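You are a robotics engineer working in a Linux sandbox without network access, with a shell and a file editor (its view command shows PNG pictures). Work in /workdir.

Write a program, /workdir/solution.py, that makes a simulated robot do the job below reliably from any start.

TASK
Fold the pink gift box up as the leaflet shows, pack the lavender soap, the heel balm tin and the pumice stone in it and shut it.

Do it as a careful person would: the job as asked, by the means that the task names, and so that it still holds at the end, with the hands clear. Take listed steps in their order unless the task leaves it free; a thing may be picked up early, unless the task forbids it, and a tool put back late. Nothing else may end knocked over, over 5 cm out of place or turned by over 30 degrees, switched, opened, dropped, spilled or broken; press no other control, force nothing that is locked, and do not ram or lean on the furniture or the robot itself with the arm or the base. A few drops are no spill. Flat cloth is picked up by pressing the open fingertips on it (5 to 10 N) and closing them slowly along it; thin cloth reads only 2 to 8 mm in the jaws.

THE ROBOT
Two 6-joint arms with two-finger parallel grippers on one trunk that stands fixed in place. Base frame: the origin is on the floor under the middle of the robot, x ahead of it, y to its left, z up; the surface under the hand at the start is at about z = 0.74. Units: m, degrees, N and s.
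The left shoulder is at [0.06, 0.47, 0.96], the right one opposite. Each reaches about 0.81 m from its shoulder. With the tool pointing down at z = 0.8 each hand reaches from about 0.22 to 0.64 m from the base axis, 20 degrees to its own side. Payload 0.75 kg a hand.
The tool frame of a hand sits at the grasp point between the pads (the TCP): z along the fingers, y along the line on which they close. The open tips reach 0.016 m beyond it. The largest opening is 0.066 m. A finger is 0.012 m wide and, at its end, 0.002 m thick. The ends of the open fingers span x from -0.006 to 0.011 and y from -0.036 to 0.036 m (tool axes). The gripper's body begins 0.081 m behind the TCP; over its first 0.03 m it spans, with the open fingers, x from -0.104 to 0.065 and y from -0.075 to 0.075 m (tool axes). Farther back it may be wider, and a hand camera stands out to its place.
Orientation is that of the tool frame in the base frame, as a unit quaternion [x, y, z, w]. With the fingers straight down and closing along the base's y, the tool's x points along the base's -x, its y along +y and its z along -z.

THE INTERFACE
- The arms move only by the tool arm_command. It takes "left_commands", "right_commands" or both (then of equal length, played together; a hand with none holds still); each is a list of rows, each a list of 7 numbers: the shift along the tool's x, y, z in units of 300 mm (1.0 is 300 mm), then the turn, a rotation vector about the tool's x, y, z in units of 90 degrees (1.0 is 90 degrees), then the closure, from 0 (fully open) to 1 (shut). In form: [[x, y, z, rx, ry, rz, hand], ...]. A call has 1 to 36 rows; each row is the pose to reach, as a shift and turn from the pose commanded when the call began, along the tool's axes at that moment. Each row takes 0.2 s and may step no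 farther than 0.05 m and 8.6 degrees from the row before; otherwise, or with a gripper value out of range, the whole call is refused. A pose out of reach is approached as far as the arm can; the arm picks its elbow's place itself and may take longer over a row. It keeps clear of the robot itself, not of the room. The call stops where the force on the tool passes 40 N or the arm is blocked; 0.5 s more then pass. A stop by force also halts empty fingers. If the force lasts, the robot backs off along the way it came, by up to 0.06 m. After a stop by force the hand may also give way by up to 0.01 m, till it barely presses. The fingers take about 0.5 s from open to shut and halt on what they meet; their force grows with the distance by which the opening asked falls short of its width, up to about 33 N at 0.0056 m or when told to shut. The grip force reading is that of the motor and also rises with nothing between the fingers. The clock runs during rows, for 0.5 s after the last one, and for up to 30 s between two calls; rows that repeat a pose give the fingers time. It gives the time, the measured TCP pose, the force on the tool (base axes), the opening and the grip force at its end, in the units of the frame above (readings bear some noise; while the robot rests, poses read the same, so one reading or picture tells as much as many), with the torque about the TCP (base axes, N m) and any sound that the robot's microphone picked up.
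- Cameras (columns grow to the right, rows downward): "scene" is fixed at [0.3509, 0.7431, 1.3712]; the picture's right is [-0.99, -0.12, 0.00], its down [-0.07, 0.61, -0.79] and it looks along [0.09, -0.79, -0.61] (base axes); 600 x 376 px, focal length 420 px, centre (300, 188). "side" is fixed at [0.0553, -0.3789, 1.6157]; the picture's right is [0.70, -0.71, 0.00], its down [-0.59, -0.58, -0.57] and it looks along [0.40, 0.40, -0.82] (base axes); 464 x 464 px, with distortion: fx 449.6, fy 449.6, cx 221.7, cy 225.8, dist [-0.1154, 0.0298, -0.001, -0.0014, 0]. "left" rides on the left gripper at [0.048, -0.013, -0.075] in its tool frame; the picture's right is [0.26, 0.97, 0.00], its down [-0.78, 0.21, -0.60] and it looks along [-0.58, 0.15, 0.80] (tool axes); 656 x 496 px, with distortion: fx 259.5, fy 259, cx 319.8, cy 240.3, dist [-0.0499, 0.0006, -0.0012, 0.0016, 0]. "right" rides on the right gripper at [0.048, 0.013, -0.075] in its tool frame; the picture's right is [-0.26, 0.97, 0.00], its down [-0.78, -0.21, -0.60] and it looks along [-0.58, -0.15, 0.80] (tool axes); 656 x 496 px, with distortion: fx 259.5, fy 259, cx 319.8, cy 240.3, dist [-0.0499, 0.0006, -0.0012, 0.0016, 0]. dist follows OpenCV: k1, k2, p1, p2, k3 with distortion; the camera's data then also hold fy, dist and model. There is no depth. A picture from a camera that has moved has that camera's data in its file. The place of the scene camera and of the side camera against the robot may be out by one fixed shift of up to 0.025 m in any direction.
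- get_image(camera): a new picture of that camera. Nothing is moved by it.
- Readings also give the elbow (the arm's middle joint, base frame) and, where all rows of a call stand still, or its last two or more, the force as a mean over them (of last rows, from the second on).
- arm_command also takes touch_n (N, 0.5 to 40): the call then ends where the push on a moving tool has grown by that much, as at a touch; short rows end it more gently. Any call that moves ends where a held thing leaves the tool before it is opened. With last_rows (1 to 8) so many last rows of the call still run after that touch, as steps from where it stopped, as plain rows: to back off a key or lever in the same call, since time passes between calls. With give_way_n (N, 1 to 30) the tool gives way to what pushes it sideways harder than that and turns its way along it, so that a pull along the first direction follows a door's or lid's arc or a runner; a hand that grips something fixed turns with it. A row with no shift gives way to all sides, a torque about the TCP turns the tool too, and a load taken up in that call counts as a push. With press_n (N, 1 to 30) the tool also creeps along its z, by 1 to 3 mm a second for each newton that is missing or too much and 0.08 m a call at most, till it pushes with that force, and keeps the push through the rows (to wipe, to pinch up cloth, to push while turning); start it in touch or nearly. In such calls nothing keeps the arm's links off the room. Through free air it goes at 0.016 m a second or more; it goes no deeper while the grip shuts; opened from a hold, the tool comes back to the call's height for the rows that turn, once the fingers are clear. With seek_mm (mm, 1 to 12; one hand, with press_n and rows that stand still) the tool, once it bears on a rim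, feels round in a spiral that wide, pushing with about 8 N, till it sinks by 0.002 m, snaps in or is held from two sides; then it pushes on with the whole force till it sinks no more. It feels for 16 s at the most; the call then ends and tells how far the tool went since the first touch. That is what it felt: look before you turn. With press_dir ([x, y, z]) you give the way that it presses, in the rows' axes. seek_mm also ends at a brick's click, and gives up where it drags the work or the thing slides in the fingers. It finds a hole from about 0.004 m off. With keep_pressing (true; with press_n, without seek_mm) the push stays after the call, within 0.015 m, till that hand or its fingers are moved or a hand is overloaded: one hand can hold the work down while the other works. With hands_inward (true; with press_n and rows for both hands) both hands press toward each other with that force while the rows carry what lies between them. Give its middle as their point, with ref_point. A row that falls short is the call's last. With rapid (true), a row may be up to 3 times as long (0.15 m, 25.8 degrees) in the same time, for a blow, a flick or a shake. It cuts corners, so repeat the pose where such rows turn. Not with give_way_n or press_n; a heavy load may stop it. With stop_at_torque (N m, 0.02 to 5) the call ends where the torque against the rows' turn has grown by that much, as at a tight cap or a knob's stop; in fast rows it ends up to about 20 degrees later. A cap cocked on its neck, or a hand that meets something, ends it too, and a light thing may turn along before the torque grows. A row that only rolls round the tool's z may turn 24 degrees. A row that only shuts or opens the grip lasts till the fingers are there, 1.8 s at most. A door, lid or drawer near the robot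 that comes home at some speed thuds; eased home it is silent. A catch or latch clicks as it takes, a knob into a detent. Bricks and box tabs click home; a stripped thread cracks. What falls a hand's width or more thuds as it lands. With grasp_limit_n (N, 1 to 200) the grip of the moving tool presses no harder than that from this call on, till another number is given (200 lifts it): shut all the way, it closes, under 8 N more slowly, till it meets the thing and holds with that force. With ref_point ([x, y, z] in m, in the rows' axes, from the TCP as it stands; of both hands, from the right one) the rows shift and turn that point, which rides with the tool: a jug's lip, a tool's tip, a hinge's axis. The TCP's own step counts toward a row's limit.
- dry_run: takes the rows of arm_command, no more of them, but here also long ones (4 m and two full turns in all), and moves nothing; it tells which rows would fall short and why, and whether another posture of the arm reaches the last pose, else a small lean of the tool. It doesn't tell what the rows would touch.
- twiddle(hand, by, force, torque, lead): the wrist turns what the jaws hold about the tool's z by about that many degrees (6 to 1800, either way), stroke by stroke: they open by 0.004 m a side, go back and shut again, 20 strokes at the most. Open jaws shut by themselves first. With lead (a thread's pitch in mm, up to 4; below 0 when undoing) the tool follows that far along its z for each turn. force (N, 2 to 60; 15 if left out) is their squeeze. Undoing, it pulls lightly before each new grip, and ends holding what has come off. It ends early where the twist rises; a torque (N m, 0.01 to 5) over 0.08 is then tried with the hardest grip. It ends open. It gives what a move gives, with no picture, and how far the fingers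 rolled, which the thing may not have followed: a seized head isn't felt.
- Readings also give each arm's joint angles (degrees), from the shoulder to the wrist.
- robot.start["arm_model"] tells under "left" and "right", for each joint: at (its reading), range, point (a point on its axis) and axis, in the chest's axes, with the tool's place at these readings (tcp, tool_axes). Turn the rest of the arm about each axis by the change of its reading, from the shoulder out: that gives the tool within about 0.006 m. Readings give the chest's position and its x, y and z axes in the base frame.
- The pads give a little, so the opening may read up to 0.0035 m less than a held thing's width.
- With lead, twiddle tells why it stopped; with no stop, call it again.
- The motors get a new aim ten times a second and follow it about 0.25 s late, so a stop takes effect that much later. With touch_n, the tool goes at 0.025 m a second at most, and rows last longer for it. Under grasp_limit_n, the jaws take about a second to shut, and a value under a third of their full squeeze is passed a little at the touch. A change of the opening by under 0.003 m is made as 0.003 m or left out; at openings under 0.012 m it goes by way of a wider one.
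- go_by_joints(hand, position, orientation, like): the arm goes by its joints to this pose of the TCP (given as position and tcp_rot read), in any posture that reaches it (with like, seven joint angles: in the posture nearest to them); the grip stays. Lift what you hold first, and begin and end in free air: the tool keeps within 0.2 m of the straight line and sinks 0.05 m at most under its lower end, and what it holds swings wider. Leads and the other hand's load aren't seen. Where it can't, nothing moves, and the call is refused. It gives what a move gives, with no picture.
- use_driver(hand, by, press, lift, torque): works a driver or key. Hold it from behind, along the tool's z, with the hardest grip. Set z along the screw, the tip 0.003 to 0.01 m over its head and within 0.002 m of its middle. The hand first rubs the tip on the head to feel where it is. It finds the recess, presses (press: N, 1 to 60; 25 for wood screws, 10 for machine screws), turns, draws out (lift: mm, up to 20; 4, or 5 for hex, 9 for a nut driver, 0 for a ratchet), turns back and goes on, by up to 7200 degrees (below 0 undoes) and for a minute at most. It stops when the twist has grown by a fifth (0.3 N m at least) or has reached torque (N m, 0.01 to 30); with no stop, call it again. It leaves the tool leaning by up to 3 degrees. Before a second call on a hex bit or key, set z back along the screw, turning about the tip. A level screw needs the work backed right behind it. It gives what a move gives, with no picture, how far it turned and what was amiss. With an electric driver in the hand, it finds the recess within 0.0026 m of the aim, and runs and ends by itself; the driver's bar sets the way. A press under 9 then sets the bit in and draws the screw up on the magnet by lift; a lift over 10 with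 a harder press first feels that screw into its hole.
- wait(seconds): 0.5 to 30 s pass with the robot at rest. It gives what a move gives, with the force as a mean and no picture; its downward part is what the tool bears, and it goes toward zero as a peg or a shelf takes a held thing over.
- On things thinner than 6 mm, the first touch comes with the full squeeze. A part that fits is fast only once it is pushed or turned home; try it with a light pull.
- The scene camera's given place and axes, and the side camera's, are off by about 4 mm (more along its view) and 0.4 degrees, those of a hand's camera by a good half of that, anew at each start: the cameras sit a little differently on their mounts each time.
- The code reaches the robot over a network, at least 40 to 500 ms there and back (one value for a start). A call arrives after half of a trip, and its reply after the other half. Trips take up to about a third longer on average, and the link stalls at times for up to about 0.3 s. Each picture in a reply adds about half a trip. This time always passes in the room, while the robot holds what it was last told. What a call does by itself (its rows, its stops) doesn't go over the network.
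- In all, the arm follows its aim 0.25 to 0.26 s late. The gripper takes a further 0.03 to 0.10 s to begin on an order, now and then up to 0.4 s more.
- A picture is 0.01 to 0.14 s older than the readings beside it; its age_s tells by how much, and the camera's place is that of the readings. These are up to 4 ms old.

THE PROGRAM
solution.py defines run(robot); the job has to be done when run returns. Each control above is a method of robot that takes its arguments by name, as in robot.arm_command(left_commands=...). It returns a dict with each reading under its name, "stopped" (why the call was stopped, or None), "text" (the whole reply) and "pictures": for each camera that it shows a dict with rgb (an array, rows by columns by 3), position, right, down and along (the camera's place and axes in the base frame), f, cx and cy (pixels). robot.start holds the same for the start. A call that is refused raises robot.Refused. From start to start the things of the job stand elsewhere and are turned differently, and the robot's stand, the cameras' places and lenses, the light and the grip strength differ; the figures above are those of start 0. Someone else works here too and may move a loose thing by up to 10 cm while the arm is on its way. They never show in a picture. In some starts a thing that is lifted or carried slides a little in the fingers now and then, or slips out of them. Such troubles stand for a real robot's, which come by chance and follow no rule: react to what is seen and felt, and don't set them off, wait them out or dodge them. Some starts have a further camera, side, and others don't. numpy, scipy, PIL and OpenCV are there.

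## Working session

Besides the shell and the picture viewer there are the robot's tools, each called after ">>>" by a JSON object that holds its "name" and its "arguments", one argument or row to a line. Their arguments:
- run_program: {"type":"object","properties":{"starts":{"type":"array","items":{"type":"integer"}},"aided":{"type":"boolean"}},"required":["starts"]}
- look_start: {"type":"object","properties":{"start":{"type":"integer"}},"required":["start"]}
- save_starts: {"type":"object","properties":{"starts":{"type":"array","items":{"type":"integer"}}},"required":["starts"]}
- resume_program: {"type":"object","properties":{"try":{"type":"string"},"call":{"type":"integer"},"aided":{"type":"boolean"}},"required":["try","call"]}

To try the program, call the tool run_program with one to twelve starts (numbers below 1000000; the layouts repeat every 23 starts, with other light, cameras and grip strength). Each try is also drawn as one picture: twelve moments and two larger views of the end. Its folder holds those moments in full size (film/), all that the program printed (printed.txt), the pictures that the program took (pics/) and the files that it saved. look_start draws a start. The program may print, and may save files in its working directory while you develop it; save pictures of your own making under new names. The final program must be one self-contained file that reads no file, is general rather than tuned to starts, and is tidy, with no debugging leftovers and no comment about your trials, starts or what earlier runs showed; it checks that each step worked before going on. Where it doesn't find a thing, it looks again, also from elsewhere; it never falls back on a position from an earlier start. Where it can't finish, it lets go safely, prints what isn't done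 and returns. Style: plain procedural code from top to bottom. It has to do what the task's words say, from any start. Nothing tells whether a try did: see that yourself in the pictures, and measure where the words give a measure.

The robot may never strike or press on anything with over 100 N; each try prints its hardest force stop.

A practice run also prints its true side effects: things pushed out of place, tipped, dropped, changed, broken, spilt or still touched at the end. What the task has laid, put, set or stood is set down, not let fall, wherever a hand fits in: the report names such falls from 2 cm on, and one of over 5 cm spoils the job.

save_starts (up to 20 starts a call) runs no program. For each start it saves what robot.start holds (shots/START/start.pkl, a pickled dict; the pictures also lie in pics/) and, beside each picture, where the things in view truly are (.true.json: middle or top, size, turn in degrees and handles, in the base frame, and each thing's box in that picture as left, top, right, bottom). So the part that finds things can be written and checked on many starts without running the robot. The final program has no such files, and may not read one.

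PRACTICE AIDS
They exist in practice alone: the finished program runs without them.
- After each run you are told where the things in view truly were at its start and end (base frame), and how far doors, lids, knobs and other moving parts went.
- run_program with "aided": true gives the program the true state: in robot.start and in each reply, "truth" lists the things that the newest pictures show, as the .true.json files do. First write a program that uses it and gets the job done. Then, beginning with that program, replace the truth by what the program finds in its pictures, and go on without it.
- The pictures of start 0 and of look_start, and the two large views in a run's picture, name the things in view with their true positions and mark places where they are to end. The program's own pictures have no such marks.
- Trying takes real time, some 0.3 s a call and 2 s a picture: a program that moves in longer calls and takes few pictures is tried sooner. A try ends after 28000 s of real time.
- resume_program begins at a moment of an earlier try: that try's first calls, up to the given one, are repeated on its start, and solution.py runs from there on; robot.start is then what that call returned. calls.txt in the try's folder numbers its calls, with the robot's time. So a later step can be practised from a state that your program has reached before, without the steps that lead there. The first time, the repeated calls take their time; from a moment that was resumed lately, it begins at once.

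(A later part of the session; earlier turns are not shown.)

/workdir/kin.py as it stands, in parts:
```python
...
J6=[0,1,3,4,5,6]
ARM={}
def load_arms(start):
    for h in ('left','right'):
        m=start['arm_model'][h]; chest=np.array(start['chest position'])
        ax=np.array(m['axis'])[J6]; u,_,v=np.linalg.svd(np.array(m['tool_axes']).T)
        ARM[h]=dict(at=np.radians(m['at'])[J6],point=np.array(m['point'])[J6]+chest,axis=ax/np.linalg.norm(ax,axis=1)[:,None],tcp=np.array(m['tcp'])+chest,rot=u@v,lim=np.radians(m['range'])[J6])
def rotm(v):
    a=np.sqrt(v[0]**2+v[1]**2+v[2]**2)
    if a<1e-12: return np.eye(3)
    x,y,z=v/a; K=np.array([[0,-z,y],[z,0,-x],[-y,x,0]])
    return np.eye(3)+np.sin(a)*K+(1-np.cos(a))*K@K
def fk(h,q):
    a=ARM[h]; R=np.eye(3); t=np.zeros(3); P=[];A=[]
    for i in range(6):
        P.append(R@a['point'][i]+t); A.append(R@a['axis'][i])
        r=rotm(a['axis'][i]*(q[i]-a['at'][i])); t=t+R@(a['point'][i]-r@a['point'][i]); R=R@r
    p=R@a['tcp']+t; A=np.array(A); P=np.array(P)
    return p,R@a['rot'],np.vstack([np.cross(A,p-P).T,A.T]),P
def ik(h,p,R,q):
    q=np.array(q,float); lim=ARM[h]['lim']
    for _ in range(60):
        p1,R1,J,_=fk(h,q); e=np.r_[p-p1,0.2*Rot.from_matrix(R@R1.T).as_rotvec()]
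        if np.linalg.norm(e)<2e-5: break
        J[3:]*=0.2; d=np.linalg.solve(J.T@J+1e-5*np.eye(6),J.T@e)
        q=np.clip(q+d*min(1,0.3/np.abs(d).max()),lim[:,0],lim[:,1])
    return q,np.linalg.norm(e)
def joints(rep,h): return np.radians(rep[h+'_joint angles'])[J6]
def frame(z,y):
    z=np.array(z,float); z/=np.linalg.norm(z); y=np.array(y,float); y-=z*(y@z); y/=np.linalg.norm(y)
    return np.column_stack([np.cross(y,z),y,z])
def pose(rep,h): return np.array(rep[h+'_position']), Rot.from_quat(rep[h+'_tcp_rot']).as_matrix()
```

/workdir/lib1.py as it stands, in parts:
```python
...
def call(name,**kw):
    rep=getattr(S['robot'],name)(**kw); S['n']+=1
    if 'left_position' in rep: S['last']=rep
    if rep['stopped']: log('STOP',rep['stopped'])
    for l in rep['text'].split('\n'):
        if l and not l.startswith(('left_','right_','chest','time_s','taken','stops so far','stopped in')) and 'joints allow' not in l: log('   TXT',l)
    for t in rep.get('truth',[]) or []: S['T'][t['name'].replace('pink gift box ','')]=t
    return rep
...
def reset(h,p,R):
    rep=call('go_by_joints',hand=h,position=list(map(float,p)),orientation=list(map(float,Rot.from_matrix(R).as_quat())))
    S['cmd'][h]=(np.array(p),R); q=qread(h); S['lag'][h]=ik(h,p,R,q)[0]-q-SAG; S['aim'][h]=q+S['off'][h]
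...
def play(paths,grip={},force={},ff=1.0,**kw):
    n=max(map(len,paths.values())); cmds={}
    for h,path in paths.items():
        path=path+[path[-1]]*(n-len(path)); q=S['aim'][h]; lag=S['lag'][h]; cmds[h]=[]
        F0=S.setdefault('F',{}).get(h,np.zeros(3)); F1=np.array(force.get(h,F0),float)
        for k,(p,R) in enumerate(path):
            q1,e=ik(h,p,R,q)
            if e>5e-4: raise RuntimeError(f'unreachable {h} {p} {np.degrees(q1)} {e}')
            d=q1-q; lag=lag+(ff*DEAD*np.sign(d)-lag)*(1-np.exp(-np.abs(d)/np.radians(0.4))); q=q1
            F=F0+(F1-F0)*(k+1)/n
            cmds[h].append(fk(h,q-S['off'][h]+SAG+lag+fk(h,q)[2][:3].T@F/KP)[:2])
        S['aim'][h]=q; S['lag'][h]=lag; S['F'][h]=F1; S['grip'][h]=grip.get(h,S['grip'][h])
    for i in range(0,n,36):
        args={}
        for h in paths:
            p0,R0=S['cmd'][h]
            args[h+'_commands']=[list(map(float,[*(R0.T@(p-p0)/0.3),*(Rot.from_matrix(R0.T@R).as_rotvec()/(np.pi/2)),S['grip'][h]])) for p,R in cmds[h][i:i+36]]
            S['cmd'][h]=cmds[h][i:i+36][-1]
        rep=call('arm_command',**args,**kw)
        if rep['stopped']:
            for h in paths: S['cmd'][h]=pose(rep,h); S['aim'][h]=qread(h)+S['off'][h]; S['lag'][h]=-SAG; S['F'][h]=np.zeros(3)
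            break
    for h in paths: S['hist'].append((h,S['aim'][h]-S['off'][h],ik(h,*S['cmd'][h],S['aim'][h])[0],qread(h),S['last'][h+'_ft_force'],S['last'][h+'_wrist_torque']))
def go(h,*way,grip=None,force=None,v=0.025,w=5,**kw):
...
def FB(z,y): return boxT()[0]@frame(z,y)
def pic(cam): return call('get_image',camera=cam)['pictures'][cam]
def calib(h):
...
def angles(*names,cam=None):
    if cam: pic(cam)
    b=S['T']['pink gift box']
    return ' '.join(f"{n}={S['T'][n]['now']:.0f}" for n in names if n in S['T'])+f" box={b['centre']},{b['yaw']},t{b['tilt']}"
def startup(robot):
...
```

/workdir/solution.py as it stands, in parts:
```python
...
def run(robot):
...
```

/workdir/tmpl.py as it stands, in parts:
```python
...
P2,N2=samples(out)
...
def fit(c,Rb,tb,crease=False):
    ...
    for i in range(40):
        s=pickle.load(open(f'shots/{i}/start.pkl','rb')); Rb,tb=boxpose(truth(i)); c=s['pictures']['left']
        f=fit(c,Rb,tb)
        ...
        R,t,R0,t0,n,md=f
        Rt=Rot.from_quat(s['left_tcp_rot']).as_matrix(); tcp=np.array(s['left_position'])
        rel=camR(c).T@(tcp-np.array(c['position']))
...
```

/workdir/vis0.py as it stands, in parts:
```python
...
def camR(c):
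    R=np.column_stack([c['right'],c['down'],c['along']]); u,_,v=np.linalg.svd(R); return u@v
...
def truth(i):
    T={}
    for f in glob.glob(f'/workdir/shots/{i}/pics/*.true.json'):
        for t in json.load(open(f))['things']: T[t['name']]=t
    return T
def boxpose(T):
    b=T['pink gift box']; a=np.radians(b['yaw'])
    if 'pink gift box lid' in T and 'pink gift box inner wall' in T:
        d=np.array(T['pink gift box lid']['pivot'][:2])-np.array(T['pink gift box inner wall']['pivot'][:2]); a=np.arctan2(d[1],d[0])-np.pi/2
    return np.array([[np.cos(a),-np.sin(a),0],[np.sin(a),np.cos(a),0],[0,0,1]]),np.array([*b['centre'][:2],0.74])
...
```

View /workdir/v/a.png

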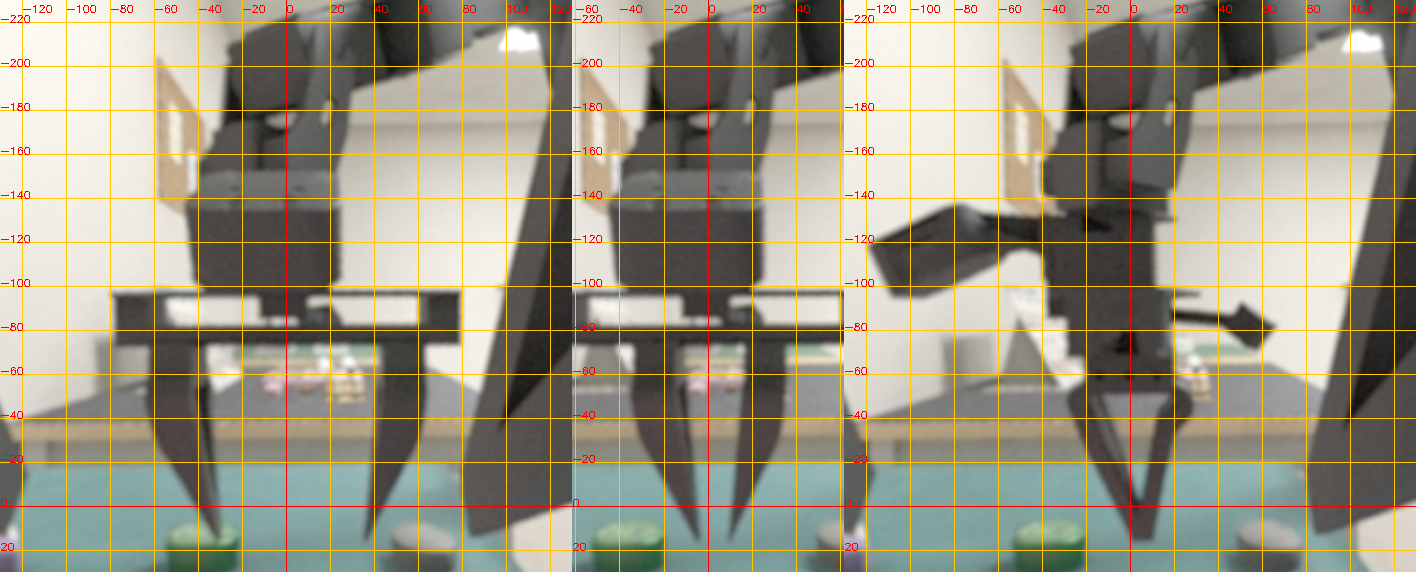

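```bash
cd /workdir && cat > model.py <<'E'
import numpy as np
from kin import rotm
def _m(poly,s): return [(s*x,y) for x,y in poly][::s]
# name: (parent, hinge point, outward direction, outline)
PANELS={'base':(None,(0,0),(0,1),[(-91.5,-76.5),(91.5,-76.5),(91.5,76.5),(-91.5,76.5)]),
 'front wall':('base',(0,-76.5),(0,-1),[(-91.5,-124.7),(91.5,-124.7),(91.5,-76.5),(-91.5,-76.5)]),
 'wall top':('front wall',(0,-124.7),(0,-1),[(-87,-131.4),(87,-131.4),(87,-124.7),(-87,-124.7)]),
 'inner wall':('wall top',(0,-131.4),(0,-1),[(-86.5,-177.5),(86.5,-177.5),(87,-131.4),(-87,-131.4)]),
 'back wall':('base',(0,76.5),(0,1),[(-91.5,76.5),(91.5,76.5),(91.5,124.5),(-91.5,124.5)]),
 'lid':('back wall',(0,124.5),(0,1),[(-87,124.5),(87,124.5),(87,267.4),(-87,267.4)]),
 'lid flap':('lid',(0,267.4),(0,1),[(-81.3,267.4),(81.3,267.4),(71,307.7),(-71,307.7)])}
for s,n in ((-1,'left'),(1,'right')):
    PANELS[n+' side']=('base',(s*91.5,0),(s,0),_m([(91.5,-73.3),(139.6,-73.3),(139.6,73.3),(91.5,73.3)],s))
    PANELS[n+' front ear']=(n+' side',(s*117,-73.3),(0,-1),_m([(95,-132.3),(127,-132.3),(138,-111.3),(139.5,-73.3),(95,-73.3)],s))
    PANELS[n+' back ear']=(n+' side',(s*117,73.3),(0,1),_m([(95,73.3),(139.5,73.3),(138,108.7),(127,127.7),(95,127.7)],s))
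    PANELS[n+' lid wing']=('lid',(s*87,200),(s,0),_m([(87,129),(100,135.7),(115,150.7),(127,175.7),(127,245.7),(87,260.7)],s))
def panel_poses(ang):
    out={}
    for n,(par,o,u,_) in PANELS.items():
        if par is None: out[n]=(np.eye(3),np.zeros(3)); continue
        R0,t0=out[par]; o=np.array([*o,1.5]); r=rotm(np.cross([*u,0],[0,0,1.])*np.radians(ang.get(n,0)))
        out[n]=(R0@r,R0@(o-r@o)+t0)
    return out
E
cat > lib2.py <<'E'
import numpy as np, pickle, os
from kin import *
from model import *
from scipy.optimize import least_squares
import tmpl
tmpl.P2[:,1]+=0.0007
from vis0 import *
np.set_printoptions(linewidth=200,suppress=True,precision=1)
HANDS=('left','right')
S={}
DEAD=np.radians([0.3,0.8,0.55,0.3,0.2,0.3]); SAG=np.radians([0,-1.1,-0.5,0,-0.1,0])
KP=np.array([80.,190,160,25,70,10])
UP=np.array([0,0,1.]); Z3=np.zeros(3); TIP=np.array([5.5,0,16])
HOOK=[]
_log=open('log.txt','w')
def log(*a): print(*a,file=_log,flush=True)
def call(name,**kw):
    rep=getattr(S['robot'],name)(**kw); S['n']+=1
    if 'left_position' in rep: S['last']=rep
    if rep['stopped']: log('STOP',S['n'],rep['stopped'])
    for l in rep['text'].split('\n'):
        if l and not l.startswith(('left_','right_','chest','time_s','taken','stops so far','stopped in')) and 'joints allow' not in l: log('   TXT',S['n'],l)
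    for t in rep.get('truth',[]) or []: S['T'][t['name'].replace('pink gift box ','')]=t
    return rep
def init(robot):
    S.update(robot=robot,n=0,last=robot.start,T={},grip={h:66. for h in HANDS},F={h:Z3 for h in HANDS},off={h:np.zeros(6) for h in HANDS},mount={h:np.zeros(3) for h in HANDS},cmd={},aim={},lag={},obs={h:[] for h in HANDS},hist=[])
    load_arms(robot.start); S['ARM']=ARM
    for t in robot.start.get('truth',[]): S['T'][t['name'].replace('pink gift box ','')]=t
def save(name):
    pickle.dump({k:v for k,v in S.items() if k!='robot'},open(name+'.pkl','wb')); log('saved',name,'at call',S['n'])
def restore(robot,path):
    S.update(pickle.load(open(path,'rb'))); S['robot']=robot; ARM.update(S['ARM'])
def qread(h): return ik(h,*pose(S['last'],h),joints(S['last'],h))[0]
def tool(h): return fk(h,qread(h)+S['off'][h])[:2]
def aim(h): return fk(h,S['aim'][h])[:2]
def reset(h,p,R):
    call('go_by_joints',hand=h,position=list(map(float,p)),orientation=list(map(float,Rot.from_matrix(R).as_quat())))
    S['cmd'][h]=(np.array(p),R); q=qread(h); S['lag'][h]=ik(h,p,R,q)[0]-q-SAG; S['aim'][h]=q+S['off'][h]
def B(P):
    R,t=S['box']; return R@np.array(P,float)/1000+t
def inB(p):
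    R,t=S['box']; return R.T@(p-t)*1000
def W(P,R,pt=TIP,g=None,F=None,v=25,n=1):
    "waypoint in the box frame (mm)"
    Rb=S['box'][0]; R=Rb@R
    return (B(P)-R@np.array(pt)/1000,R,g,None if F is None else Rb@np.array(F,float),v,n)
def Wb(p,R,g=None,F=None,v=25,n=1): return (np.array(p,float),R,g,None if F is None else np.array(F,float),v,n)
def stay(h,g=None,F=None,n=1): return (*aim(h),g,None if F is None else S['box'][0]@np.array(F,float),25,n)
def rows(h,way):
    p0,R0=aim(h); g0,F0=S['grip'][h],S['F'][h]; out=[]
    for p,R,g,F,v,n in way:
        g=g0 if g is None else g; F=F0 if F is None else F; rv=Rot.from_matrix(R0.T@R).as_rotvec()
        n=int(max(n,np.ceil(np.linalg.norm(p-p0)*1000/v),np.ceil(np.degrees(np.linalg.norm(rv))/6)))
        out+=[(p0+(p-p0)*s,R0@rotm(rv*s),g0+(g-g0)*s,F0+(F-F0)*s) for s in np.arange(1,n+1)/n]; p0,R0,g0,F0=p,R,g,F
    return out
def play(ways,**kw):
    paths={h:rows(h,w) for h,w in ways.items()}; n=max(map(len,paths.values())); cmds={}; qs={}
    for h,path in paths.items():
        path=path+[path[-1]]*(n-len(path)); q=S['aim'][h]; lag=S['lag'][h]; cmds[h]=[]; qs[h]=[]
        for p,R,g,F in path:
            q1,e=ik(h,p,R,q)
            if e>5e-4: raise RuntimeError(f'unreachable {h} {p*1000} {np.degrees(q1)} {e}')
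            d=q1-q; lag=lag+(DEAD*np.sign(d)-lag)*(1-np.exp(-np.abs(d)/np.radians(0.4))); q=q1
            cmds[h].append((*fk(h,q-S['off'][h]+SAG+lag+fk(h,q)[2][:3].T@F/KP)[:2],1-g/66)); qs[h].append((q,g))
        S['aim'][h]=q; S['lag'][h]=lag; S['F'][h]=F; S['grip'][h]=g
    for f in HOOK: f(qs)
    for i in range(0,n,36):
        args={}
        for h in paths:
            p0,R0=S['cmd'][h]
            args[h+'_commands']=[list(map(float,[*(R0.T@(p-p0)/0.3),*(Rot.from_matrix(R0.T@R).as_rotvec()/(np.pi/2)),min(1,max(0,g))])) for p,R,g in cmds[h][i:i+36]]
            S['cmd'][h]=cmds[h][i:i+36][-1][:2]
        rep=call('arm_command',**args,**kw)
        if rep['stopped']:
            for h in paths: S['cmd'][h]=pose(rep,h); S['aim'][h]=qread(h)+S['off'][h]; S['lag'][h]=-SAG; S['F'][h]=Z3
            break
    for h in paths: S['hist'].append((h,S['aim'][h]-S['off'][h],ik(h,*S['cmd'][h],S['aim'][h])[0],qread(h),S['last'][h+'_ft_force'],S['last'][h+'_wrist_torque']))
def go(h,*way,**kw): play({h:way},**kw)
def settle(*hands,tol=0.001,n=3):
    for _ in range(n):
        late=[h for h in hands if np.linalg.norm(tool(h)[0]-aim(h)[0])>tol]
        if not late: break
        for h in late: S['lag'][h]=np.clip(S['lag'][h]+S['aim'][h]-qread(h)-S['off'][h],-2*DEAD-0.005,2*DEAD+0.005)
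        play({h:[stay(h)] for h in late})
def rebox():
    b=S['T']['pink gift box']; a=np.radians(b['yaw']); S['box']=rotm(np.array([0,0,a])),np.array([*b['centre'][:2],0.74])
def pic(cam): return call('get_image',camera=cam)['pictures'][cam]
def calib(h):
    c=pic(h)
    if c is None: return
    Rb,tb=S['box']; f=tmpl.fit(c,Rb,tb); Rc,tc,_,_,n,md=f
    pm,Rm=pose(S['last'],h); rel=camR(c).T@(pm-np.array(c['position'])); S['obs'][h].append((qread(h),Rb@(tc+Rc@rel)+tb,Rb@Rc@camR(c).T@Rm))
    sig=np.r_[np.radians([0.8,0.8,0.8,2.5,2,2.5]),[0.002]*3]
    def res(x):
        r=[x/sig]
        for q,pt,Rt in S['obs'][h]:
            p,R,_,_=fk(h,q+x[:6]); r+=[(p+R@x[6:]-pt)/0.001,Rot.from_matrix(R@Rt.T).as_rotvec()/0.005]
        return np.concatenate(r)
    x=least_squares(res,np.zeros(9),x_scale=sig).x
    S['aim'][h]=S['aim'][h]+x[:6]-S['off'][h]; S['off'][h]=x[:6]; S['mount'][h]=x[6:]
    log('calib',h,n,round(md,2),np.degrees(x[:6]),x[6:]*1000)
def tipB(h,pt=TIP):
    p,R=tool(h); return inB(p+R@np.array(pt)/1000)
def angles(*names,cam=None):
    if cam: pic(cam)
    b=S['T']['pink gift box']
    return ' '.join(f"{n}={S['T'][n]['now']:.0f}" for n in names if n in S['T'])+f" box={b['centre']},{b['yaw']},t{b['tilt']}"
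def force(h): return S['box'][0].T@np.array(S['last'][h+'_ft_force'])
def startup(robot):
    init(robot); D=frame([0,0,-1],[0,1,0]); rebox()
    reset('left',[0.35,0.3,1.0],D); reset('right',[0.35,-0.3,1.0],D)
    for h,sg in (('left',1),('right',-1)):
        for p,z,y in (((-20,sg*70,150),(0.2,-sg*0.3,-1),(sg*0.6,1,0)),((-30,sg*40,100),(0.1,-sg*0.4,-1),(1,0,0)),((-50,sg*80,120),(0.3,-sg*0.3,-1),(0,1,0))):
            Rb,tb=S['box']; go(h,Wb(np.array(p)/1000+[min(tb[0],0.44),tb[1],0.74],frame(z,np.array(y)*(sg if y[1]==0 else 1)))); calib(h)
        go(h,Wb([0.35,sg*0.3,0.95],D))
    save('cal')
E
cat > off.py <<'E'
"offline stand-in for the robot, with clearance checks"
import lib2, pickle, sys
from lib2 import *
from scipy.spatial import cKDTree
def boxpts(x0,x1,y0,y1,z0,z1,s=9):
    g=np.meshgrid(*[np.linspace(a,b,int(np.ceil((b-a)/s))+1) for a,b in ((x0,x1),(y0,y1),(z0,z1))]); P=np.stack([a.ravel() for a in g],1)
    return P[(np.isclose(P,[x0,y0,z0])|np.isclose(P,[x1,y1,z1])).any(1)]
BODY=np.vstack([boxpts(-25,25,-78,78,-97,-73),boxpts(-40,20,-28,28,-215,-97),boxpts(-118,-40,-25,25,-137,-95)])
def handpts(h,g):
    s=-1 if h=='left' else 1; F=[]
    for z in np.arange(16,-73,-6.):
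        t=min(1,(16-z)/61); a=boxpts(1-29*t,10+18*t,g/2+5*t,g/2+2+27*t,z,z); F+=[a,a*[1,-1,1]]
    return np.vstack([BODY,boxpts(20,65,s*13-13,s*13+13,-92,-72)]),np.vstack(F)
def world(h,q,g):
    p,R,_,P=fk(h,q); b,f=handpts(h,g); arm=np.linspace(P[2],P[4],20)
    return b/1000@R.T+p,f/1000@R.T+p,arm
def cardpts(ang):
    out=[]
    for n,(R,t) in panel_poses(ang).items():
        o=np.array(PANELS[n][3]); c=o.mean(0); e=np.vstack([np.linspace(a,b,int(np.linalg.norm(b-a)/5)+2) for a,b in zip(o,np.roll(o,-1,0))])
        P=np.vstack([c+(e-c)*s for s in (1,0.75,0.5,0.25)]); out.append(np.c_[P,P[:,0]*0+1.5]@R.T+t)
    return np.vstack(out)/1000@S['box'][0].T+S['box'][1]
def metrics(Q,ang=None):
    Wd={h:world(h,*Q[h]) for h in Q}; m={}
    for h,(b,f,arm) in Wd.items():
        q=Q[h][0]; P=fk(h,q)[3]; k=h[0]
        m[k+'.reach']=(0.606-np.linalg.norm(P[4]-P[1]))*1000; m[k+'.j5']=abs(np.degrees(q[4])); m[k+'.j46']=175-np.degrees(np.abs(q[[3,5]]).max())
        m[k+'.table']=(b[:,2].min()-0.74)*1000; m[k+'.platf']=np.linalg.norm(np.maximum(np.vstack([b,f])[:,[0,2]]-[0.18,0.833],0),axis=1).min()*1000
        m[k+'.leaflet']=(0.63-np.vstack([b,f])[:,0].max())*1000
        if ang is not None: m[k+'.card']=cKDTree(cardpts(ang)).query(b)[0].min()*1000
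    if len(Wd)==2:
        a,b=[np.vstack(Wd[h][:2]) for h in HANDS]; m['hands']=cKDTree(a).query(b)[0].min()*1000
    return m
LIM={'reach':15,'j5':18,'j46':10,'table':25,'platf':25,'leaflet':25,'card':12,'hands':25}
def hook(qs):
    n=len(next(iter(qs.values()))); worst={}
    for i in sorted(set(list(range(0,n,2))+[n-1])):
        m=metrics({h:qs[h][i] if h in qs else (S['aim'][h],S['grip'][h]) for h in HANDS},S.get('ang'))
        for k,v in m.items():
            if k=='hands' or k[0] in [h[0] for h in qs]: worst[k]=min(worst.get(k,1e9),v)
    bad={k:round(v) for k,v in worst.items() if v<LIM[k.split('.')[-1]]}
    if bad:
        f=sys._getframe(2); st=[]
        while f and len(st)<3:
            if 'lib2' not in f.f_code.co_filename: st.append(f'{f.f_code.co_name}:{f.f_lineno}')
            f=f.f_back
        print('  tight',st,bad)
class Fake:
    def __init__(s,i):
        s.start=pickle.load(open(f'/workdir/shots/{i}/start.pkl','rb')); s.start['truth']=list(truth(i).values()); s.rep=dict(s.start,stopped=None,text='',truth=[]); s.nrows=0
    def put(s,h,q):
        p,R=fk(h,q)[:2]; j=np.zeros(7); j[J6]=np.degrees(q); s.rep.update({h+'_position':p,h+'_tcp_rot':Rot.from_matrix(R).as_quat(),h+'_joint angles':j}); return dict(s.rep)
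    def go_by_joints(s,hand,position,orientation,**k): return s.put(hand,ik(hand,np.array(position),Rot.from_quat(orientation).as_matrix(),joints(s.rep,hand))[0])
    def arm_command(s,**k):
        for h in HANDS:
            if h+'_commands' in k:
                r=np.vstack([np.zeros(7),k[h+'_commands']]); s.put(h,S['aim'][h]-S['off'][h]); n=len(r)-1
                if np.linalg.norm(np.diff(r[:,:3],axis=0),axis=1).max()>0.05/0.3: print('step too long')
                rr=Rot.from_rotvec(r[:,3:6]*np.pi/2)
                if np.degrees((rr[:-1].inv()*rr[1:]).magnitude().max())>8.6: print('turn too long')
        s.nrows+=n; return dict(s.rep)
    def wait(s,**k): return dict(s.rep)
    def get_image(s,camera): return dict(stopped=None,text='',pictures={camera:None})
def offline(run,i):
    HOOK[:]=[hook]; S['fake']=True; f=Fake(i); run(f); print('calls',S['n'],'rows',f.nrows)
E
cat > scan1.py <<'E'
from off import *
f=Fake(6); init(f); HOOK[:]=[]
def solve(h,w):
    sh=np.array([0.06,0.47 if h=='left' else -0.47]); d=w[0][:2]-sh; best=None
    for j6 in (0,-2,2):
        q,e=ik(h,w[0],w[1],np.r_[np.arctan2(d[1],d[0])*(-1 if h=='left' else 1),0.6,1.3,0,1.0,j6])
        if e<5e-4: return q
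def liftR(u,al,be,s):
    u=np.array([*u,0.]); a=np.radians(al); z=-np.sin(a)*u-np.cos(a)*UP; y=s*(np.cos(a)*u-np.sin(a)*UP); v=np.cross(UP,u)
    return frame(np.cos(np.radians(be))*z-np.sin(np.radians(be))*v,y)
if __name__=='__main__':
  for name,bx,by,P,u in (('far side',0.37,0.06,(139.6,0,0),(1,0)),('far wing',0.37,-0.06,(127,200,0),(1,0)),('near side',0.44,0.06,(-139.6,0,0),(-1,0))):
    S['box']=(np.eye(3),np.array([bx,by,0.74])); print(name)
    for al in (25,35):
      for be in (0,15,25,35):
        for s in (1,-1):
            R=liftR(u,al,be*u[0],s); q=solve('left',W(P,R,(5.5,33*s,16)))
            if q is not None: print(al,be,s,np.degrees(q).round(),{k[2:]:round(v) for k,v in metrics({'left':(q,66)}).items()})
E
python3 scan1.py
```

```text
far side
25 25 -1 [ 32.  70.  36.  34.  83. 121.] {'reach': 14, 'j5': 83, 'j46': 54, 'table': 42, 'platf': 258, 'leaflet': 33}
25 35 1 [ 30.  65.  47.  44.  74. -67.] {'reach': 30, 'j5': 74, 'j46': 108, 'table': 37, 'platf': 255, 'leaflet': 33}
25 35 -1 [ 30.  64.  51.  45.  73. 111.] {'reach': 36, 'j5': 73, 'j46': 64, 'table': 22, 'platf': 252, 'leaflet': 36}
far wing
25 0 -1 [ 33.  69.  33.  14.  99. 123.] {'reach': 11, 'j5': 99, 'j46': 52, 'table': 62, 'platf': 255, 'leaflet': 40}
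25 15 1 [ 29.  61.  51.  25.  84. -64.] {'reach': 37, 'j5': 84, 'j46': 111, 'table': 54, 'platf': 252, 'leaflet': 38}
25 15 -1 [ 29.  59.  55.  25.  82. 115.] {'reach': 43, 'j5': 82, 'j46': 60, 'table': 52, 'platf': 251, 'leaflet': 42}
25 25 1 [ 26.  57.  61.  35.  75. -71.] {'reach': 57, 'j5': 75, 'j46': 104, 'table': 47, 'platf': 248, 'leaflet': 41}
25 25 -1 [ 26.  56.  64.  35.  74. 107.] {'reach': 63, 'j5': 74, 'j46': 68, 'table': 42, 'platf': 246, 'leaflet': 45}
25 35 1 [ 24.  55.  70.  45.  70. -80.] {'reach': 77, 'j5': 70, 'j46': 95, 'table': 37, 'platf': 243, 'leaflet': 46}
25 35 -1 [23. 54. 72. 45. 69. 98.] {'reach': 83, 'j5': 69, 'j46': 77, 'table': 22, 'platf': 240, 'leaflet': 48}
35 25 1 [ 25.  66.  46.  37.  90. -64.] {'reach': 27, 'j5': 90, 'j46': 111, 'table': 34, 'platf': 260, 'leaflet': 6}
35 25 -1 [ 24.  64.  49.  37.  89. 114.] {'reach': 34, 'j5': 89, 'j46': 61, 'table': 30, 'platf': 260, 'leaflet': 13}
35 35 1 [ 22.  61.  57.  46.  82. -72.] {'reach': 49, 'j5': 82, 'j46': 103, 'table': 25, 'platf': 260, 'leaflet': 14}
35 35 -1 [ 22.  61.  60.  46.  81. 106.] {'reach': 55, 'j5': 81, 'j46': 69, 'table': 20, 'platf': 257, 'leaflet': 24}
near side
25 0 -1 [ 67.  39.  95. -36.  42.   3.] {'reach': 153, 'j5': 42, 'j46': 139, 'table': 62, 'platf': 32, 'leaflet': 267}
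25 15 1 [  62.   33.  110.  -51.   18. -165.] {'reach': 212, 'j5': 18, 'j46': 10, 'table': 52, 'platf': 31, 'leaflet': 262}
25 15 -1 [ 63.  33. 108. -48.  20.  12.] {'reach': 203, 'j5': 20, 'j46': 127, 'table': 54, 'platf': 30, 'leaflet': 263}
25 25 1 [  59.   32.  117. -111.    7. -107.] {'reach': 239, 'j5': 7, 'j46': 64, 'table': 42, 'platf': 33, 'leaflet': 258}
25 25 -1 [ 60.  32. 115. -95.   7.  58.] {'reach': 231, 'j5': 7, 'j46': 80, 'table': 47, 'platf': 31, 'leaflet': 260}
25 35 1 [ 55.  33. 121. 171.  16. -33.] {'reach': 259, 'j5': 16, 'j46': 4, 'table': 22, 'platf': 36, 'leaflet': 252}
25 35 -1 [ 56.  32. 120.  -7. -14. -34.] {'reach': 254, 'j5': 14, 'j46': 141, 'table': 37, 'platf': 33, 'leaflet': 255}
35 0 1 [  70.   38.  101.  -54.   42. -158.] {'reach': 176, 'j5': 42, 'j46': 17, 'table': 47, 'platf': 19, 'leaflet': 274}
35 0 -1 [ 71.  39.  98. -52.  43.  20.] {'reach': 165, 'j5': 43, 'j46': 123, 'table': 47, 'platf': 19, 'leaflet': 274}
35 15 1 [  67.   33.  113.  -82.   24. -133.] {'reach': 225, 'j5': 24, 'j46': 42, 'table': 38, 'platf': 18, 'leaflet': 273}
35 15 -1 [ 68.  34. 111. -78.  25.  43.] {'reach': 216, 'j5': 25, 'j46': 97, 'table': 40, 'platf': 16, 'leaflet': 273}
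35 25 1 [ 63.  32. 120.  55. -20.  86.] {'reach': 253, 'j5': 20, 'j46': 89, 'table': 30, 'platf': 20, 'leaflet': 273}
35 25 -1 [  65.   32.  118. -119.   19.   81.] {'reach': 245, 'j5': 19, 'j46': 56, 'table': 34, 'platf': 17, 'leaflet': 273}
35 35 1 [  59.   33.  124. -166.   26.  -58.] {'reach': 273, 'j5': 26, 'j46': 9, 'table': 20, 'platf': 24, 'leaflet': 269}
35 35 -1 [  61.   33.  123. -162.   24.  119.] {'reach': 268, 'j5': 24, 'j46': 13, 'table': 25, 'platf': 20, 'leaflet': 272}
```

```bash
cd /workdir && cat > ops.py <<'E'
from lib2 import *
def lean(tilt,toward,cam):
    "tool leaning by tilt toward an azimuth, with its camera side toward the azimuth cam (box frame, degrees)"
    a,c=np.radians([toward,cam]); R=frame(-UP,np.cross(-UP,[np.cos(c),np.sin(c),0]))
    return rotm(np.radians(tilt)*np.array([-np.sin(a),np.cos(a),0]))@R
def low(R,y=0):
    "the lower corner of a fingertip"
    return np.array([5.5-4.5*np.clip(R[2,0]*10,-1,1),y,16])
def ang(n): return S['T'][n]['now']
def hold(spots,F=8,z=3):
    play({h:[W((x,y,80),R,low(R),g=0,F=Z3),W((x,y,z+10),R,low(R),v=15)] for h,(x,y,R) in spots.items()})
    settle(*spots,tol=0.002,n=1)
    play({h:[W((x,y,z),R,low(R),v=4),stay_(W((x,y,z),R,low(R)),F=(0,0,-F),n=2)] for h,(x,y,R) in spots.items()})
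    for h,(x,y,R) in spots.items(): log('hold',h,tipB(h,low(R)),force(h),angles())
def stay_(w,F,n=1): return (w[0],w[1],w[2],S['box'][0]@np.array(F,float),25,n)
def unhold(*hands):
    play({h:[stay(h,F=Z3),Wb(aim(h)[0]+UP*0.08,aim(h)[1],v=20)] for h in hands})
def setbox(x,y,yaw): S['box']=(rotm(UP*np.radians(yaw)),np.array([x,y,0.74]))
def boxpose():
    R,t=S['box']; return np.array([t[0],t[1],np.degrees(np.arctan2(R[1,0],R[0,0]))])
def relook():
    if not S.get('fake'): rebox()
def drag(hands,goal):
    start=boxpose(); R0={h:aim(h)[1] for h in hands}; P={h:inB(aim(h)[0]+R0[h]@low(R0[h])/1000) for h in hands}; F0={h:S['F'][h] for h in hands}; ways={h:[] for h in hands}
    n=int(max(2,np.linalg.norm(goal[:2]-start[:2])/0.012,abs(goal[2]-start[2])/3))
    for s in np.arange(1,n+1)/n:
        old={h:B(P[h]) for h in hands}; setbox(*(start+(np.array(goal)-start)*s))
        for h in hands:
            d=B(P[h])-old[h]; d/=np.linalg.norm(d)+1e-4
            ways[h].append(Wb(B(P[h])-R0[h]@low(R0[h])/1000,R0[h],F=F0[h]-0.4*F0[h][2]*d,v=40))
    for h in hands: ways[h].append(Wb(*ways[h][-1][:2],F=F0[h],n=2))
    play(ways); log('dragged',goal,angles(),[(P[h],tipB(h,low(R0[h]))) for h in hands]); relook()
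def liftR(u,al,be,s):
    a=np.radians(al); z=-np.sin(a)*u-np.cos(a)*UP; y=s*(np.cos(a)*u-np.sin(a)*UP)
    return frame(np.cos(np.radians(be))*z-np.sin(np.radians(be))*np.cross(UP,u),y)
def fold(h,name,along,L,top,al,be,s,N=4,wait=8,Fc=3):
    _,o,u,_=PANELS[name]; u=np.array([*u,0.]); O=np.array([*o,1.5])+along*np.abs(np.cross(UP,u)); R=liftR(u,al,be,s); pt=low(R,33*s)
    def arc(th,r,F,v=6):
        a=np.radians(th); e=np.cos(a)*u+np.sin(a)*UP; n=np.cos(a)*UP-np.sin(a)*u
        return W(O+r*e-1.5*n,R,pt,F=F[0]*e+F[1]*n,v=v)
    def where():
        d=tipB(h,pt)-O; return np.array([np.hypot(d@u,d[2]),np.degrees(np.arctan2(d[2],d@u)+1.5/np.hypot(d@u,d[2]))%360])
    go(h,W(O+(L+8)*u+80*UP,R,pt,g=66,F=Z3),W(O+(L+7)*u+8*UP,R,pt,v=15)); settle(h)
    go(h,arc(0,L+6,(0,-2),v=4)); z0=tipB(h,pt)
    go(h,arc(0,L,(0,-2),v=3),arc(0,L,(-N,-2))); z1=tipB(h,pt); f1=force(h)
    go(h,*[arc(t,L-1,(-N,0.5)) for t in (4,8,14,20,26,32,38)]); log(name,'lift',z0,z1,f1,where(),angles(name))
    if not S.get('fake') and ang(name)<20: go(h,W(O+L*u+60*UP,R,pt,F=Z3)); return False
    r=L-12
    go(h,arc(48,L-4,(-N/2,1)),arc(58,L-9,(0,1.5)),*[arc(t,r,(0,Fc*t/top),v=8) for t in np.linspace(70,top,8)]); log('  over',where(),angles(name),force(h))
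    extra=0
    for _ in range(3):
        e=top-where()[1]
        if e<2: break
        extra+=min(e,8); go(h,arc(top+extra,r,(0,Fc))); log('  more',where(),angles(name),force(h))
    call('wait',seconds=wait); log('  held',where(),angles(name))
    go(h,*[arc(t,r,(0,0),v=10) for t in np.linspace(top-10,60,6)],W(O+r*u+80*UP,R,pt)); log('  set',angles(name))
    S.setdefault('ang',{})[name]=90
    return True
E
cat > solution.py <<'E'
import sys; sys.path.insert(0,'/workdir')
from ops import *
def run(robot):
    startup(robot); S['ang']={}; yaw=boxpose()[2]
    hold({'left':(-20,100,lean(20,130-yaw,130-yaw+0)),'right':(-20,-90,lean(20,-130-yaw,-130-yaw))},F=6)
    drag(HANDS,np.array([0.445,0.05,0])); unhold(*HANDS); relook()
    go('left',W((-120,150,150),lean(20,180,90)))
    hold({'right':(10,-10,lean(28,-125,130))}); relook(); save('A')
    fold('left','left side',0,48,148,28,0,-1); relook(); save('B')
    go('left',W((0,170,150),lean(20,90,90)))
    unhold('right'); hold({'right':(-30,-5,lean(22,-115,100))})
    drag(['right'],np.array([0.365,0.12,0])); save('C')
    fold('left','right side',5,48,148,28,22,1); save('D')
if __name__=='__main__':
    import off; off.offline(run,int(sys.argv[1]))
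E
for i in 6 0 14; do python3 solution.py $i; done
```

```text
  tight ['fold:45', 'run:9', 'offline:65'] {'hands': 25}
  tight ['fold:46', 'run:9', 'offline:65'] {'hands': 12}
  tight ['fold:49', 'run:9', 'offline:65'] {'hands': 1}
  tight ['fold:56', 'run:9', 'offline:65'] {'hands': 1}
  tight ['run:10', 'offline:65', '<module>:15'] {'hands': 12}
  tight ['unhold:17', 'run:11', 'offline:65'] {'r.card': 7}
  tight ['fold:43', 'run:13', 'offline:65'] {'l.leaflet': 13}
  tight ['fold:44', 'run:13', 'offline:65'] {'l.leaflet': 14}
  tight ['fold:45', 'run:13', 'offline:65'] {'l.leaflet': 18}
  tight ['fold:46', 'run:13', 'offline:65'] {'l.leaflet': 22}
  tight ['fold:49', 'run:13', 'offline:65'] {'hands': 1}
  tight ['fold:56', 'run:13', 'offline:65'] {'hands': 2}
calls 42 rows 292
  tight ['fold:45', 'run:9', 'offline:65'] {'hands': 25}
  tight ['fold:46', 'run:9', 'offline:65'] {'hands': 12}
  tight ['fold:49', 'run:9', 'offline:65'] {'hands': 1}
  tight ['fold:56', 'run:9', 'offline:65'] {'hands': 1}
  tight ['run:10', 'offline:65', '<module>:15'] {'hands': 12}
  tight ['unhold:17', 'run:11', 'offline:65'] {'r.card': 7}
  tight ['fold:43', 'run:13', 'offline:65'] {'l.leaflet': 13}
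  tight ['fold:44', 'run:13', 'offline:65'] {'l.leaflet': 14}
  tight ['fold:45', 'run:13', 'offline:65'] {'l.leaflet': 18}
  tight ['fold:46', 'run:13', 'offline:65'] {'l.leaflet': 22}
  tight ['fold:49', 'run:13', 'offline:65'] {'hands': 1}
  tight ['fold:56', 'run:13', 'offline:65'] {'hands': 2}
calls 42 rows 297
  tight ['fold:45', 'run:9', 'offline:65'] {'hands': 25}
  tight ['fold:46', 'run:9', 'offline:65'] {'hands': 12}
  tight ['fold:49', 'run:9', 'offline:65'] {'hands': 1}
  tight ['fold:56', 'run:9', 'offline:65'] {'hands': 1}
  tight ['run:10', 'offline:65', '<module>:15'] {'hands': 12}
  tight ['unhold:17', 'run:11', 'offline:65'] {'r.card': 7}
  tight ['fold:43', 'run:13', 'offline:65'] {'l.leaflet': 13}
  tight ['fold:44', 'run:13', 'offline:65'] {'l.leaflet': 14}
  tight ['fold:45', 'run:13', 'offline:65'] {'l.leaflet': 18}
  tight ['fold:46', 'run:13', 'offline:65'] {'l.leaflet': 22}
  tight ['fold:49', 'run:13', 'offline:65'] {'hands': 1}
  tight ['fold:56', 'run:13', 'offline:65'] {'hands': 2}
calls 42 rows 294
```

```bash
cd /workdir && cat > scan2.py <<'E'
from off import *
from ops import *
import sys
f=Fake(6); init(f); HOOK[:]=[]
def solve(h,w,q0=None):
    sh=np.array([0.06,0.47 if h=='left' else -0.47]); d=w[0][:2]-sh
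    for q in ([q0] if q0 is not None else [np.r_[np.arctan2(d[1],d[0])*(-1 if h=='left' else 1),0.6,1.3,0,1.0,j6] for j6 in (0,-2,2)]):
        q,e=ik(h,w[0],w[1],q)
        if e<5e-4: return q
def score(m): 
    return min((v-LIM[k.split('.')[-1]])*(0.5 if k.endswith(('reach','j46')) else 1) for k,v in m.items())
def evalfold(x,h,name,L,top,s,ang,al=28):
    bx,by,along,be,hx,hy,tilt,tow,cam=x; setbox(bx/1000,by/1000,0); o_='right' if h=='left' else 'left'
    Rh=lean(tilt,tow,cam); qh=solve(o_,W((hx,hy,3),Rh,low(Rh)))
    if qh is None: return -100,{}
    _,o,u,_=PANELS[name]; u=np.array([*u,0.]); O=np.array([*o,1.5])+along*np.abs(np.cross(UP,u)); R=liftR(u,al,be,s); q=None; worst={}
    for th,r,g in ((0,L+7,66),(50,L-5,66),(100,L-12,24),(top,L-12,24)):
        a=np.radians(th); q=solve(h,W(O+r*(np.cos(a)*u+np.sin(a)*UP),R,low(R,g/2*s)),q)
        if q is None: return -100,{}
        for k,v in metrics({h:(q,g),o_:(qh,0)},dict(ang,**{name:th})).items(): worst[k]=min(worst.get(k,1e9),v)
    off=abs((np.array([hx,hy,0])-O)@np.cross(UP,u))
    return score(worst)-0.15*off,worst
def search(fn,x0,lo,hi,it=250,seed=0):
    rng=np.random.default_rng(seed); x=np.array(x0,float); lo,hi=np.array(lo,float),np.array(hi,float); b,m=fn(x)
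    for i in range(it):
        y=np.clip(x+(hi-lo)*rng.normal(size=len(x))*(rng.random(len(x))<0.4)*rng.choice([0.3,0.1,0.04]),lo,hi); c,mm=fn(y)
        if c>b: x,b,m=y,c,mm
    print(round(b,1),x.round(),{k:round(v) for k,v in m.items() if v<LIM[k.split('.')[-1]]+15},flush=True)
if __name__=='__main__':
  if sys.argv[1]=='near':
    for h,s,cams in (('left',-1,(-130,130)),('left',1,(-130,130)),('right',1,(130,-130)),('right',-1,(130,))):
        for cam in cams:
            print(h,s,end=' '); sg=1 if h=='left' else -1
            search(lambda x:evalfold(x,h,'left side',48,148,s,{}),[445,40,10*sg,0 if h=='left' else 15,40,-20*sg,30,-110*sg,cam],[430,30,-55,-30,0,-60,0,-110*sg-60,cam-120],[460,120,55,30,75,60,35,-110*sg+60,cam+120])
  else:
    for s in (1,-1):
        for cam in (-130,130,0):
            print(s,end=' ')
            search(lambda x:evalfold(x,'left','right side',48,148,s,{'left side':90}),[365,120,20,25,-40,-10,22,-115,cam],[345,40,-55,0,-60,-60,0,-170,cam-120],[400,140,55,35,20,60,35,-50,cam+120])
E
(timeout 550 python3 scan2.py near > v/near.txt &) ; timeout 550 python3 scan2.py far; sleep 20; cat v/near.txt
```

```text
1 4.3 [ 355.   46.   21.   35.  -38.   19.   32. -145. -169.] {'l.reach': 29, 'l.table': 37, 'l.leaflet': 30, 'r.j5': 30, 'r.platf': 36, 'r.card': 17, 'hands': 30}
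1 4.3 [ 353.  105.   14.   35.  -39.   13.   20. -131.   97.] {'l.table': 37, 'l.leaflet': 33, 'r.j46': 19, 'r.platf': 30, 'r.card': 21, 'hands': 30}
1 9.0 [345.  89.  -7.  34. -60. -29.  20. -70. -34.] {'l.table': 38, 'l.leaflet': 40, 'r.card': 24, 'hands': 37}
-1 5.0 [ 362.   94.   43.   33.  -50.   43.   34. -137. -146.] {'l.table': 31, 'l.leaflet': 30, 'r.platf': 30, 'r.card': 18, 'hands': 40}
-1 7.3 [ 356.   81.   13.   32.  -47.   14.   22. -113.   99.] {'l.table': 32, 'l.leaflet': 35, 'r.platf': 33, 'r.card': 20, 'hands': 35}
-1 7.0 [356.  82.   9.  29. -60.   4.  18. -94. -46.] {'l.table': 38, 'l.leaflet': 33, 'r.platf': 33, 'r.card': 22, 'hands': 33}
left -1 6.2 [ 460.   31.   23.   -9.   33.  -12.   33.  -93. -229.] {'l.j5': 31, 'l.platf': 39, 'r.table': 38, 'hands': 37}
left -1 9.7 [ 460.   30.   17.   -8.   55.   -2.   32. -117.  110.] {'l.j5': 33, 'l.platf': 39, 'r.table': 39, 'r.card': 26, 'hands': 38}
left 1 -5.8 [ 443.   41.   -0.  -21.   46.   -1.   29. -114. -183.] {'l.j5': 12, 'l.j46': 1, 'l.platf': 23, 'r.leaflet': 37, 'hands': 20}
left 1 -5.1 [ 442.   42.   -1.  -21.   32.   -1.   26. -101.  115.] {'l.j5': 13, 'l.j46': 0, 'l.platf': 22, 'hands': 28}
right 1 5.9 [452.  41.   6.   5.  75.   5.  33. 102. 101.] {'r.platf': 31, 'l.leaflet': 32, 'hands': 31}
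right 1 7.3 [ 452.   39.    4.   -0.   53.    4.   17.   95. -130.] {'r.platf': 32, 'l.leaflet': 33, 'hands': 34}
```

```bash
cd /workdir && python3 - <<'E'
s=open('ops.py').read()
i=s.index('def fold(')
s=s[:i]+'''def fold(h,name,along,L,top,al,be,s,N=4,wait=8,Fc=3):
    _,o,u,_=PANELS[name]; u=np.array([*u,0.]); O=np.array([*o,1.5])+along*np.abs(np.cross(UP,u)); R=liftR(u,al,be,s)
    def arc(th,r,F,v=6):
        a=np.radians(th); e=np.cos(a)*u+np.sin(a)*UP; n=np.cos(a)*UP-np.sin(a)*u; g=np.interp(th,[45,100],[66,24])
        return W(O+r*e-1.5*n,R,low(R,g/2*s),g=g,F=F[0]*e+F[1]*n,v=v)
    def tip(): return tipB(h,low(R,S['last'][h+'_gripper_width']*500*s if not S.get('fake') else S['grip'][h]/2*s))
    def where():
        d=tip()-O; return np.array([np.hypot(d@u,d[2]),(np.degrees(np.arctan2(d[2],d@u)+1.5/np.hypot(d@u,d[2]))+90)%360-90])
    pt=low(R,33*s)
    go(h,W(O+(L+8)*u+80*UP,R,pt,g=66,F=Z3),W(O+(L+7)*u+8*UP,R,pt,v=15)); settle(h)
    go(h,arc(0,L+6,(0,-2),v=4)); z0=tip()
    go(h,arc(0,L,(0,-2),v=3),arc(0,L,(-N,-2))); z1=tip(); f1=force(h)
    go(h,*[arc(t,L-1,(-N,0.5)) for t in (4,8,14,20,26,32,38)]); log(name,'lift',z0,z1,f1,where(),angles(name))
    if not S.get('fake') and ang(name)<20: go(h,W(O+L*u+60*UP,R,pt,F=Z3)); return False
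    r=L-12
    go(h,arc(48,L-4,(-N/2,1)),arc(58,L-9,(0,1.5)),*[arc(t,r,(0,Fc*t/top),v=8) for t in np.linspace(70,top,8)]); log('  over',where(),angles(name),force(h))
    extra=0
    for _ in range(3):
        e=top-where()[1]
        if e<2: break
        extra+=min(e,8); go(h,arc(top+extra,r,(0,Fc))); log('  more',where(),angles(name),force(h))
    call('wait',seconds=wait); log('  held',where(),angles(name))
    go(h,*[arc(t,r,(0,0),v=10) for t in np.linspace(top-10,70,6)],W(O+r*0.5*u+90*UP,R,pt)); log('  set',angles(name))
    S.setdefault('ang',{})[name]=90
    return True
def park(h,cam=None):
    sg=1 if h=='left' else -1; p,R=aim(h); q=S['aim'][h].copy(); q1=ik(h,np.array([0.36,sg*0.27,0.9]),lean(15,sg*120,sg*120),[1,0.5,1.4,0,1.0,0])[0]; q1[5]=q[5] if cam is None else cam
    go(h,*[Wb(*fk(h,q+(q1-q)*s)[:2],v=40) for s in np.linspace(0,1,9)[1:]])
def swing(h,w,j6=None):
    "to a waypoint by the joints, so that the wrist turns the way that it can"
    q=S['aim'][h]; sg=1 if h=='left' else -1; d=w[0][:2]-[0.06,sg*0.47]; best=None
    for j in (0,-2,2):
        q1,e=ik(h,w[0],w[1],[-sg*np.arctan2(d[1],d[0]),0.6,1.3,0,1.0,j])
        if e<5e-4 and q1[4]>0: best=q1; break
    if best is None: raise RuntimeError(f'no posture {h} {w[0]}')
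    n=int(np.ceil(np.degrees(np.abs(best-q).max())/5))+1
    go(h,*[Wb(*fk(h,q+(best-q)*s)[:2],g=w[2],F=Z3,v=40) for s in np.linspace(0,1,n+1)[1:]])
'''
s=s.replace("""    play({h:[W((x,y,80),R,low(R),g=0,F=Z3),W((x,y,z+10),R,low(R),v=15)] for h,(x,y,R) in spots.items()})""","""    for h,(x,y,R) in spots.items(): swing(h,W((x,y,120),R,low(R),g=0))
    play({h:[W((x,y,z+10),R,low(R),v=15)] for h,(x,y,R) in spots.items()})""")
s=s.replace("go(h,W(O+(L+8)*u+80*UP,R,pt,g=66,F=Z3),W(O+(L+7)*u+8*UP,R,pt,v=15))","swing(h,W(O+(L+8)*u+100*UP,R,pt,g=66)); go(h,W(O+(L+7)*u+8*UP,R,pt,v=15))")
s=s.replace("UP*0.08","UP*0.11")
open('ops.py','w').write(s)
E
cat > solution.py <<'E'
import sys; sys.path.insert(0,'/workdir')
from ops import *
def run(robot):
    startup(robot); S['ang']={}; yaw=boxpose()[2]
    hold({'left':(-20,100,lean(20,130-yaw,130-yaw+0)),'right':(-20,-90,lean(20,-130-yaw,-130-yaw))},F=6)
    drag(HANDS,np.array([0.452,0.06,0])); unhold(*HANDS); relook(); park('right')
    hold({'left':(50,4,lean(17,95,-130))}); relook(); save('A')
    fold('right','left side',4,48,148,28,0,1); relook(); park('right'); save('B')
    drag(['left'],np.array([0.358,0.08,0])); unhold('left'); park('left'); relook()
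    hold({'right':(-45,10,lean(22,-113,99))}); relook(); save('C')
    fold('left','right side',12,48,148,28,32,-1); save('D')
if __name__=='__main__':
    import off; off.offline(run,int(sys.argv[1]))
E
for i in 6 0 14; do python3 solution.py $i; done
```

```text
calls 49 rows 387
calls 49 rows 389
calls 49 rows 396
```

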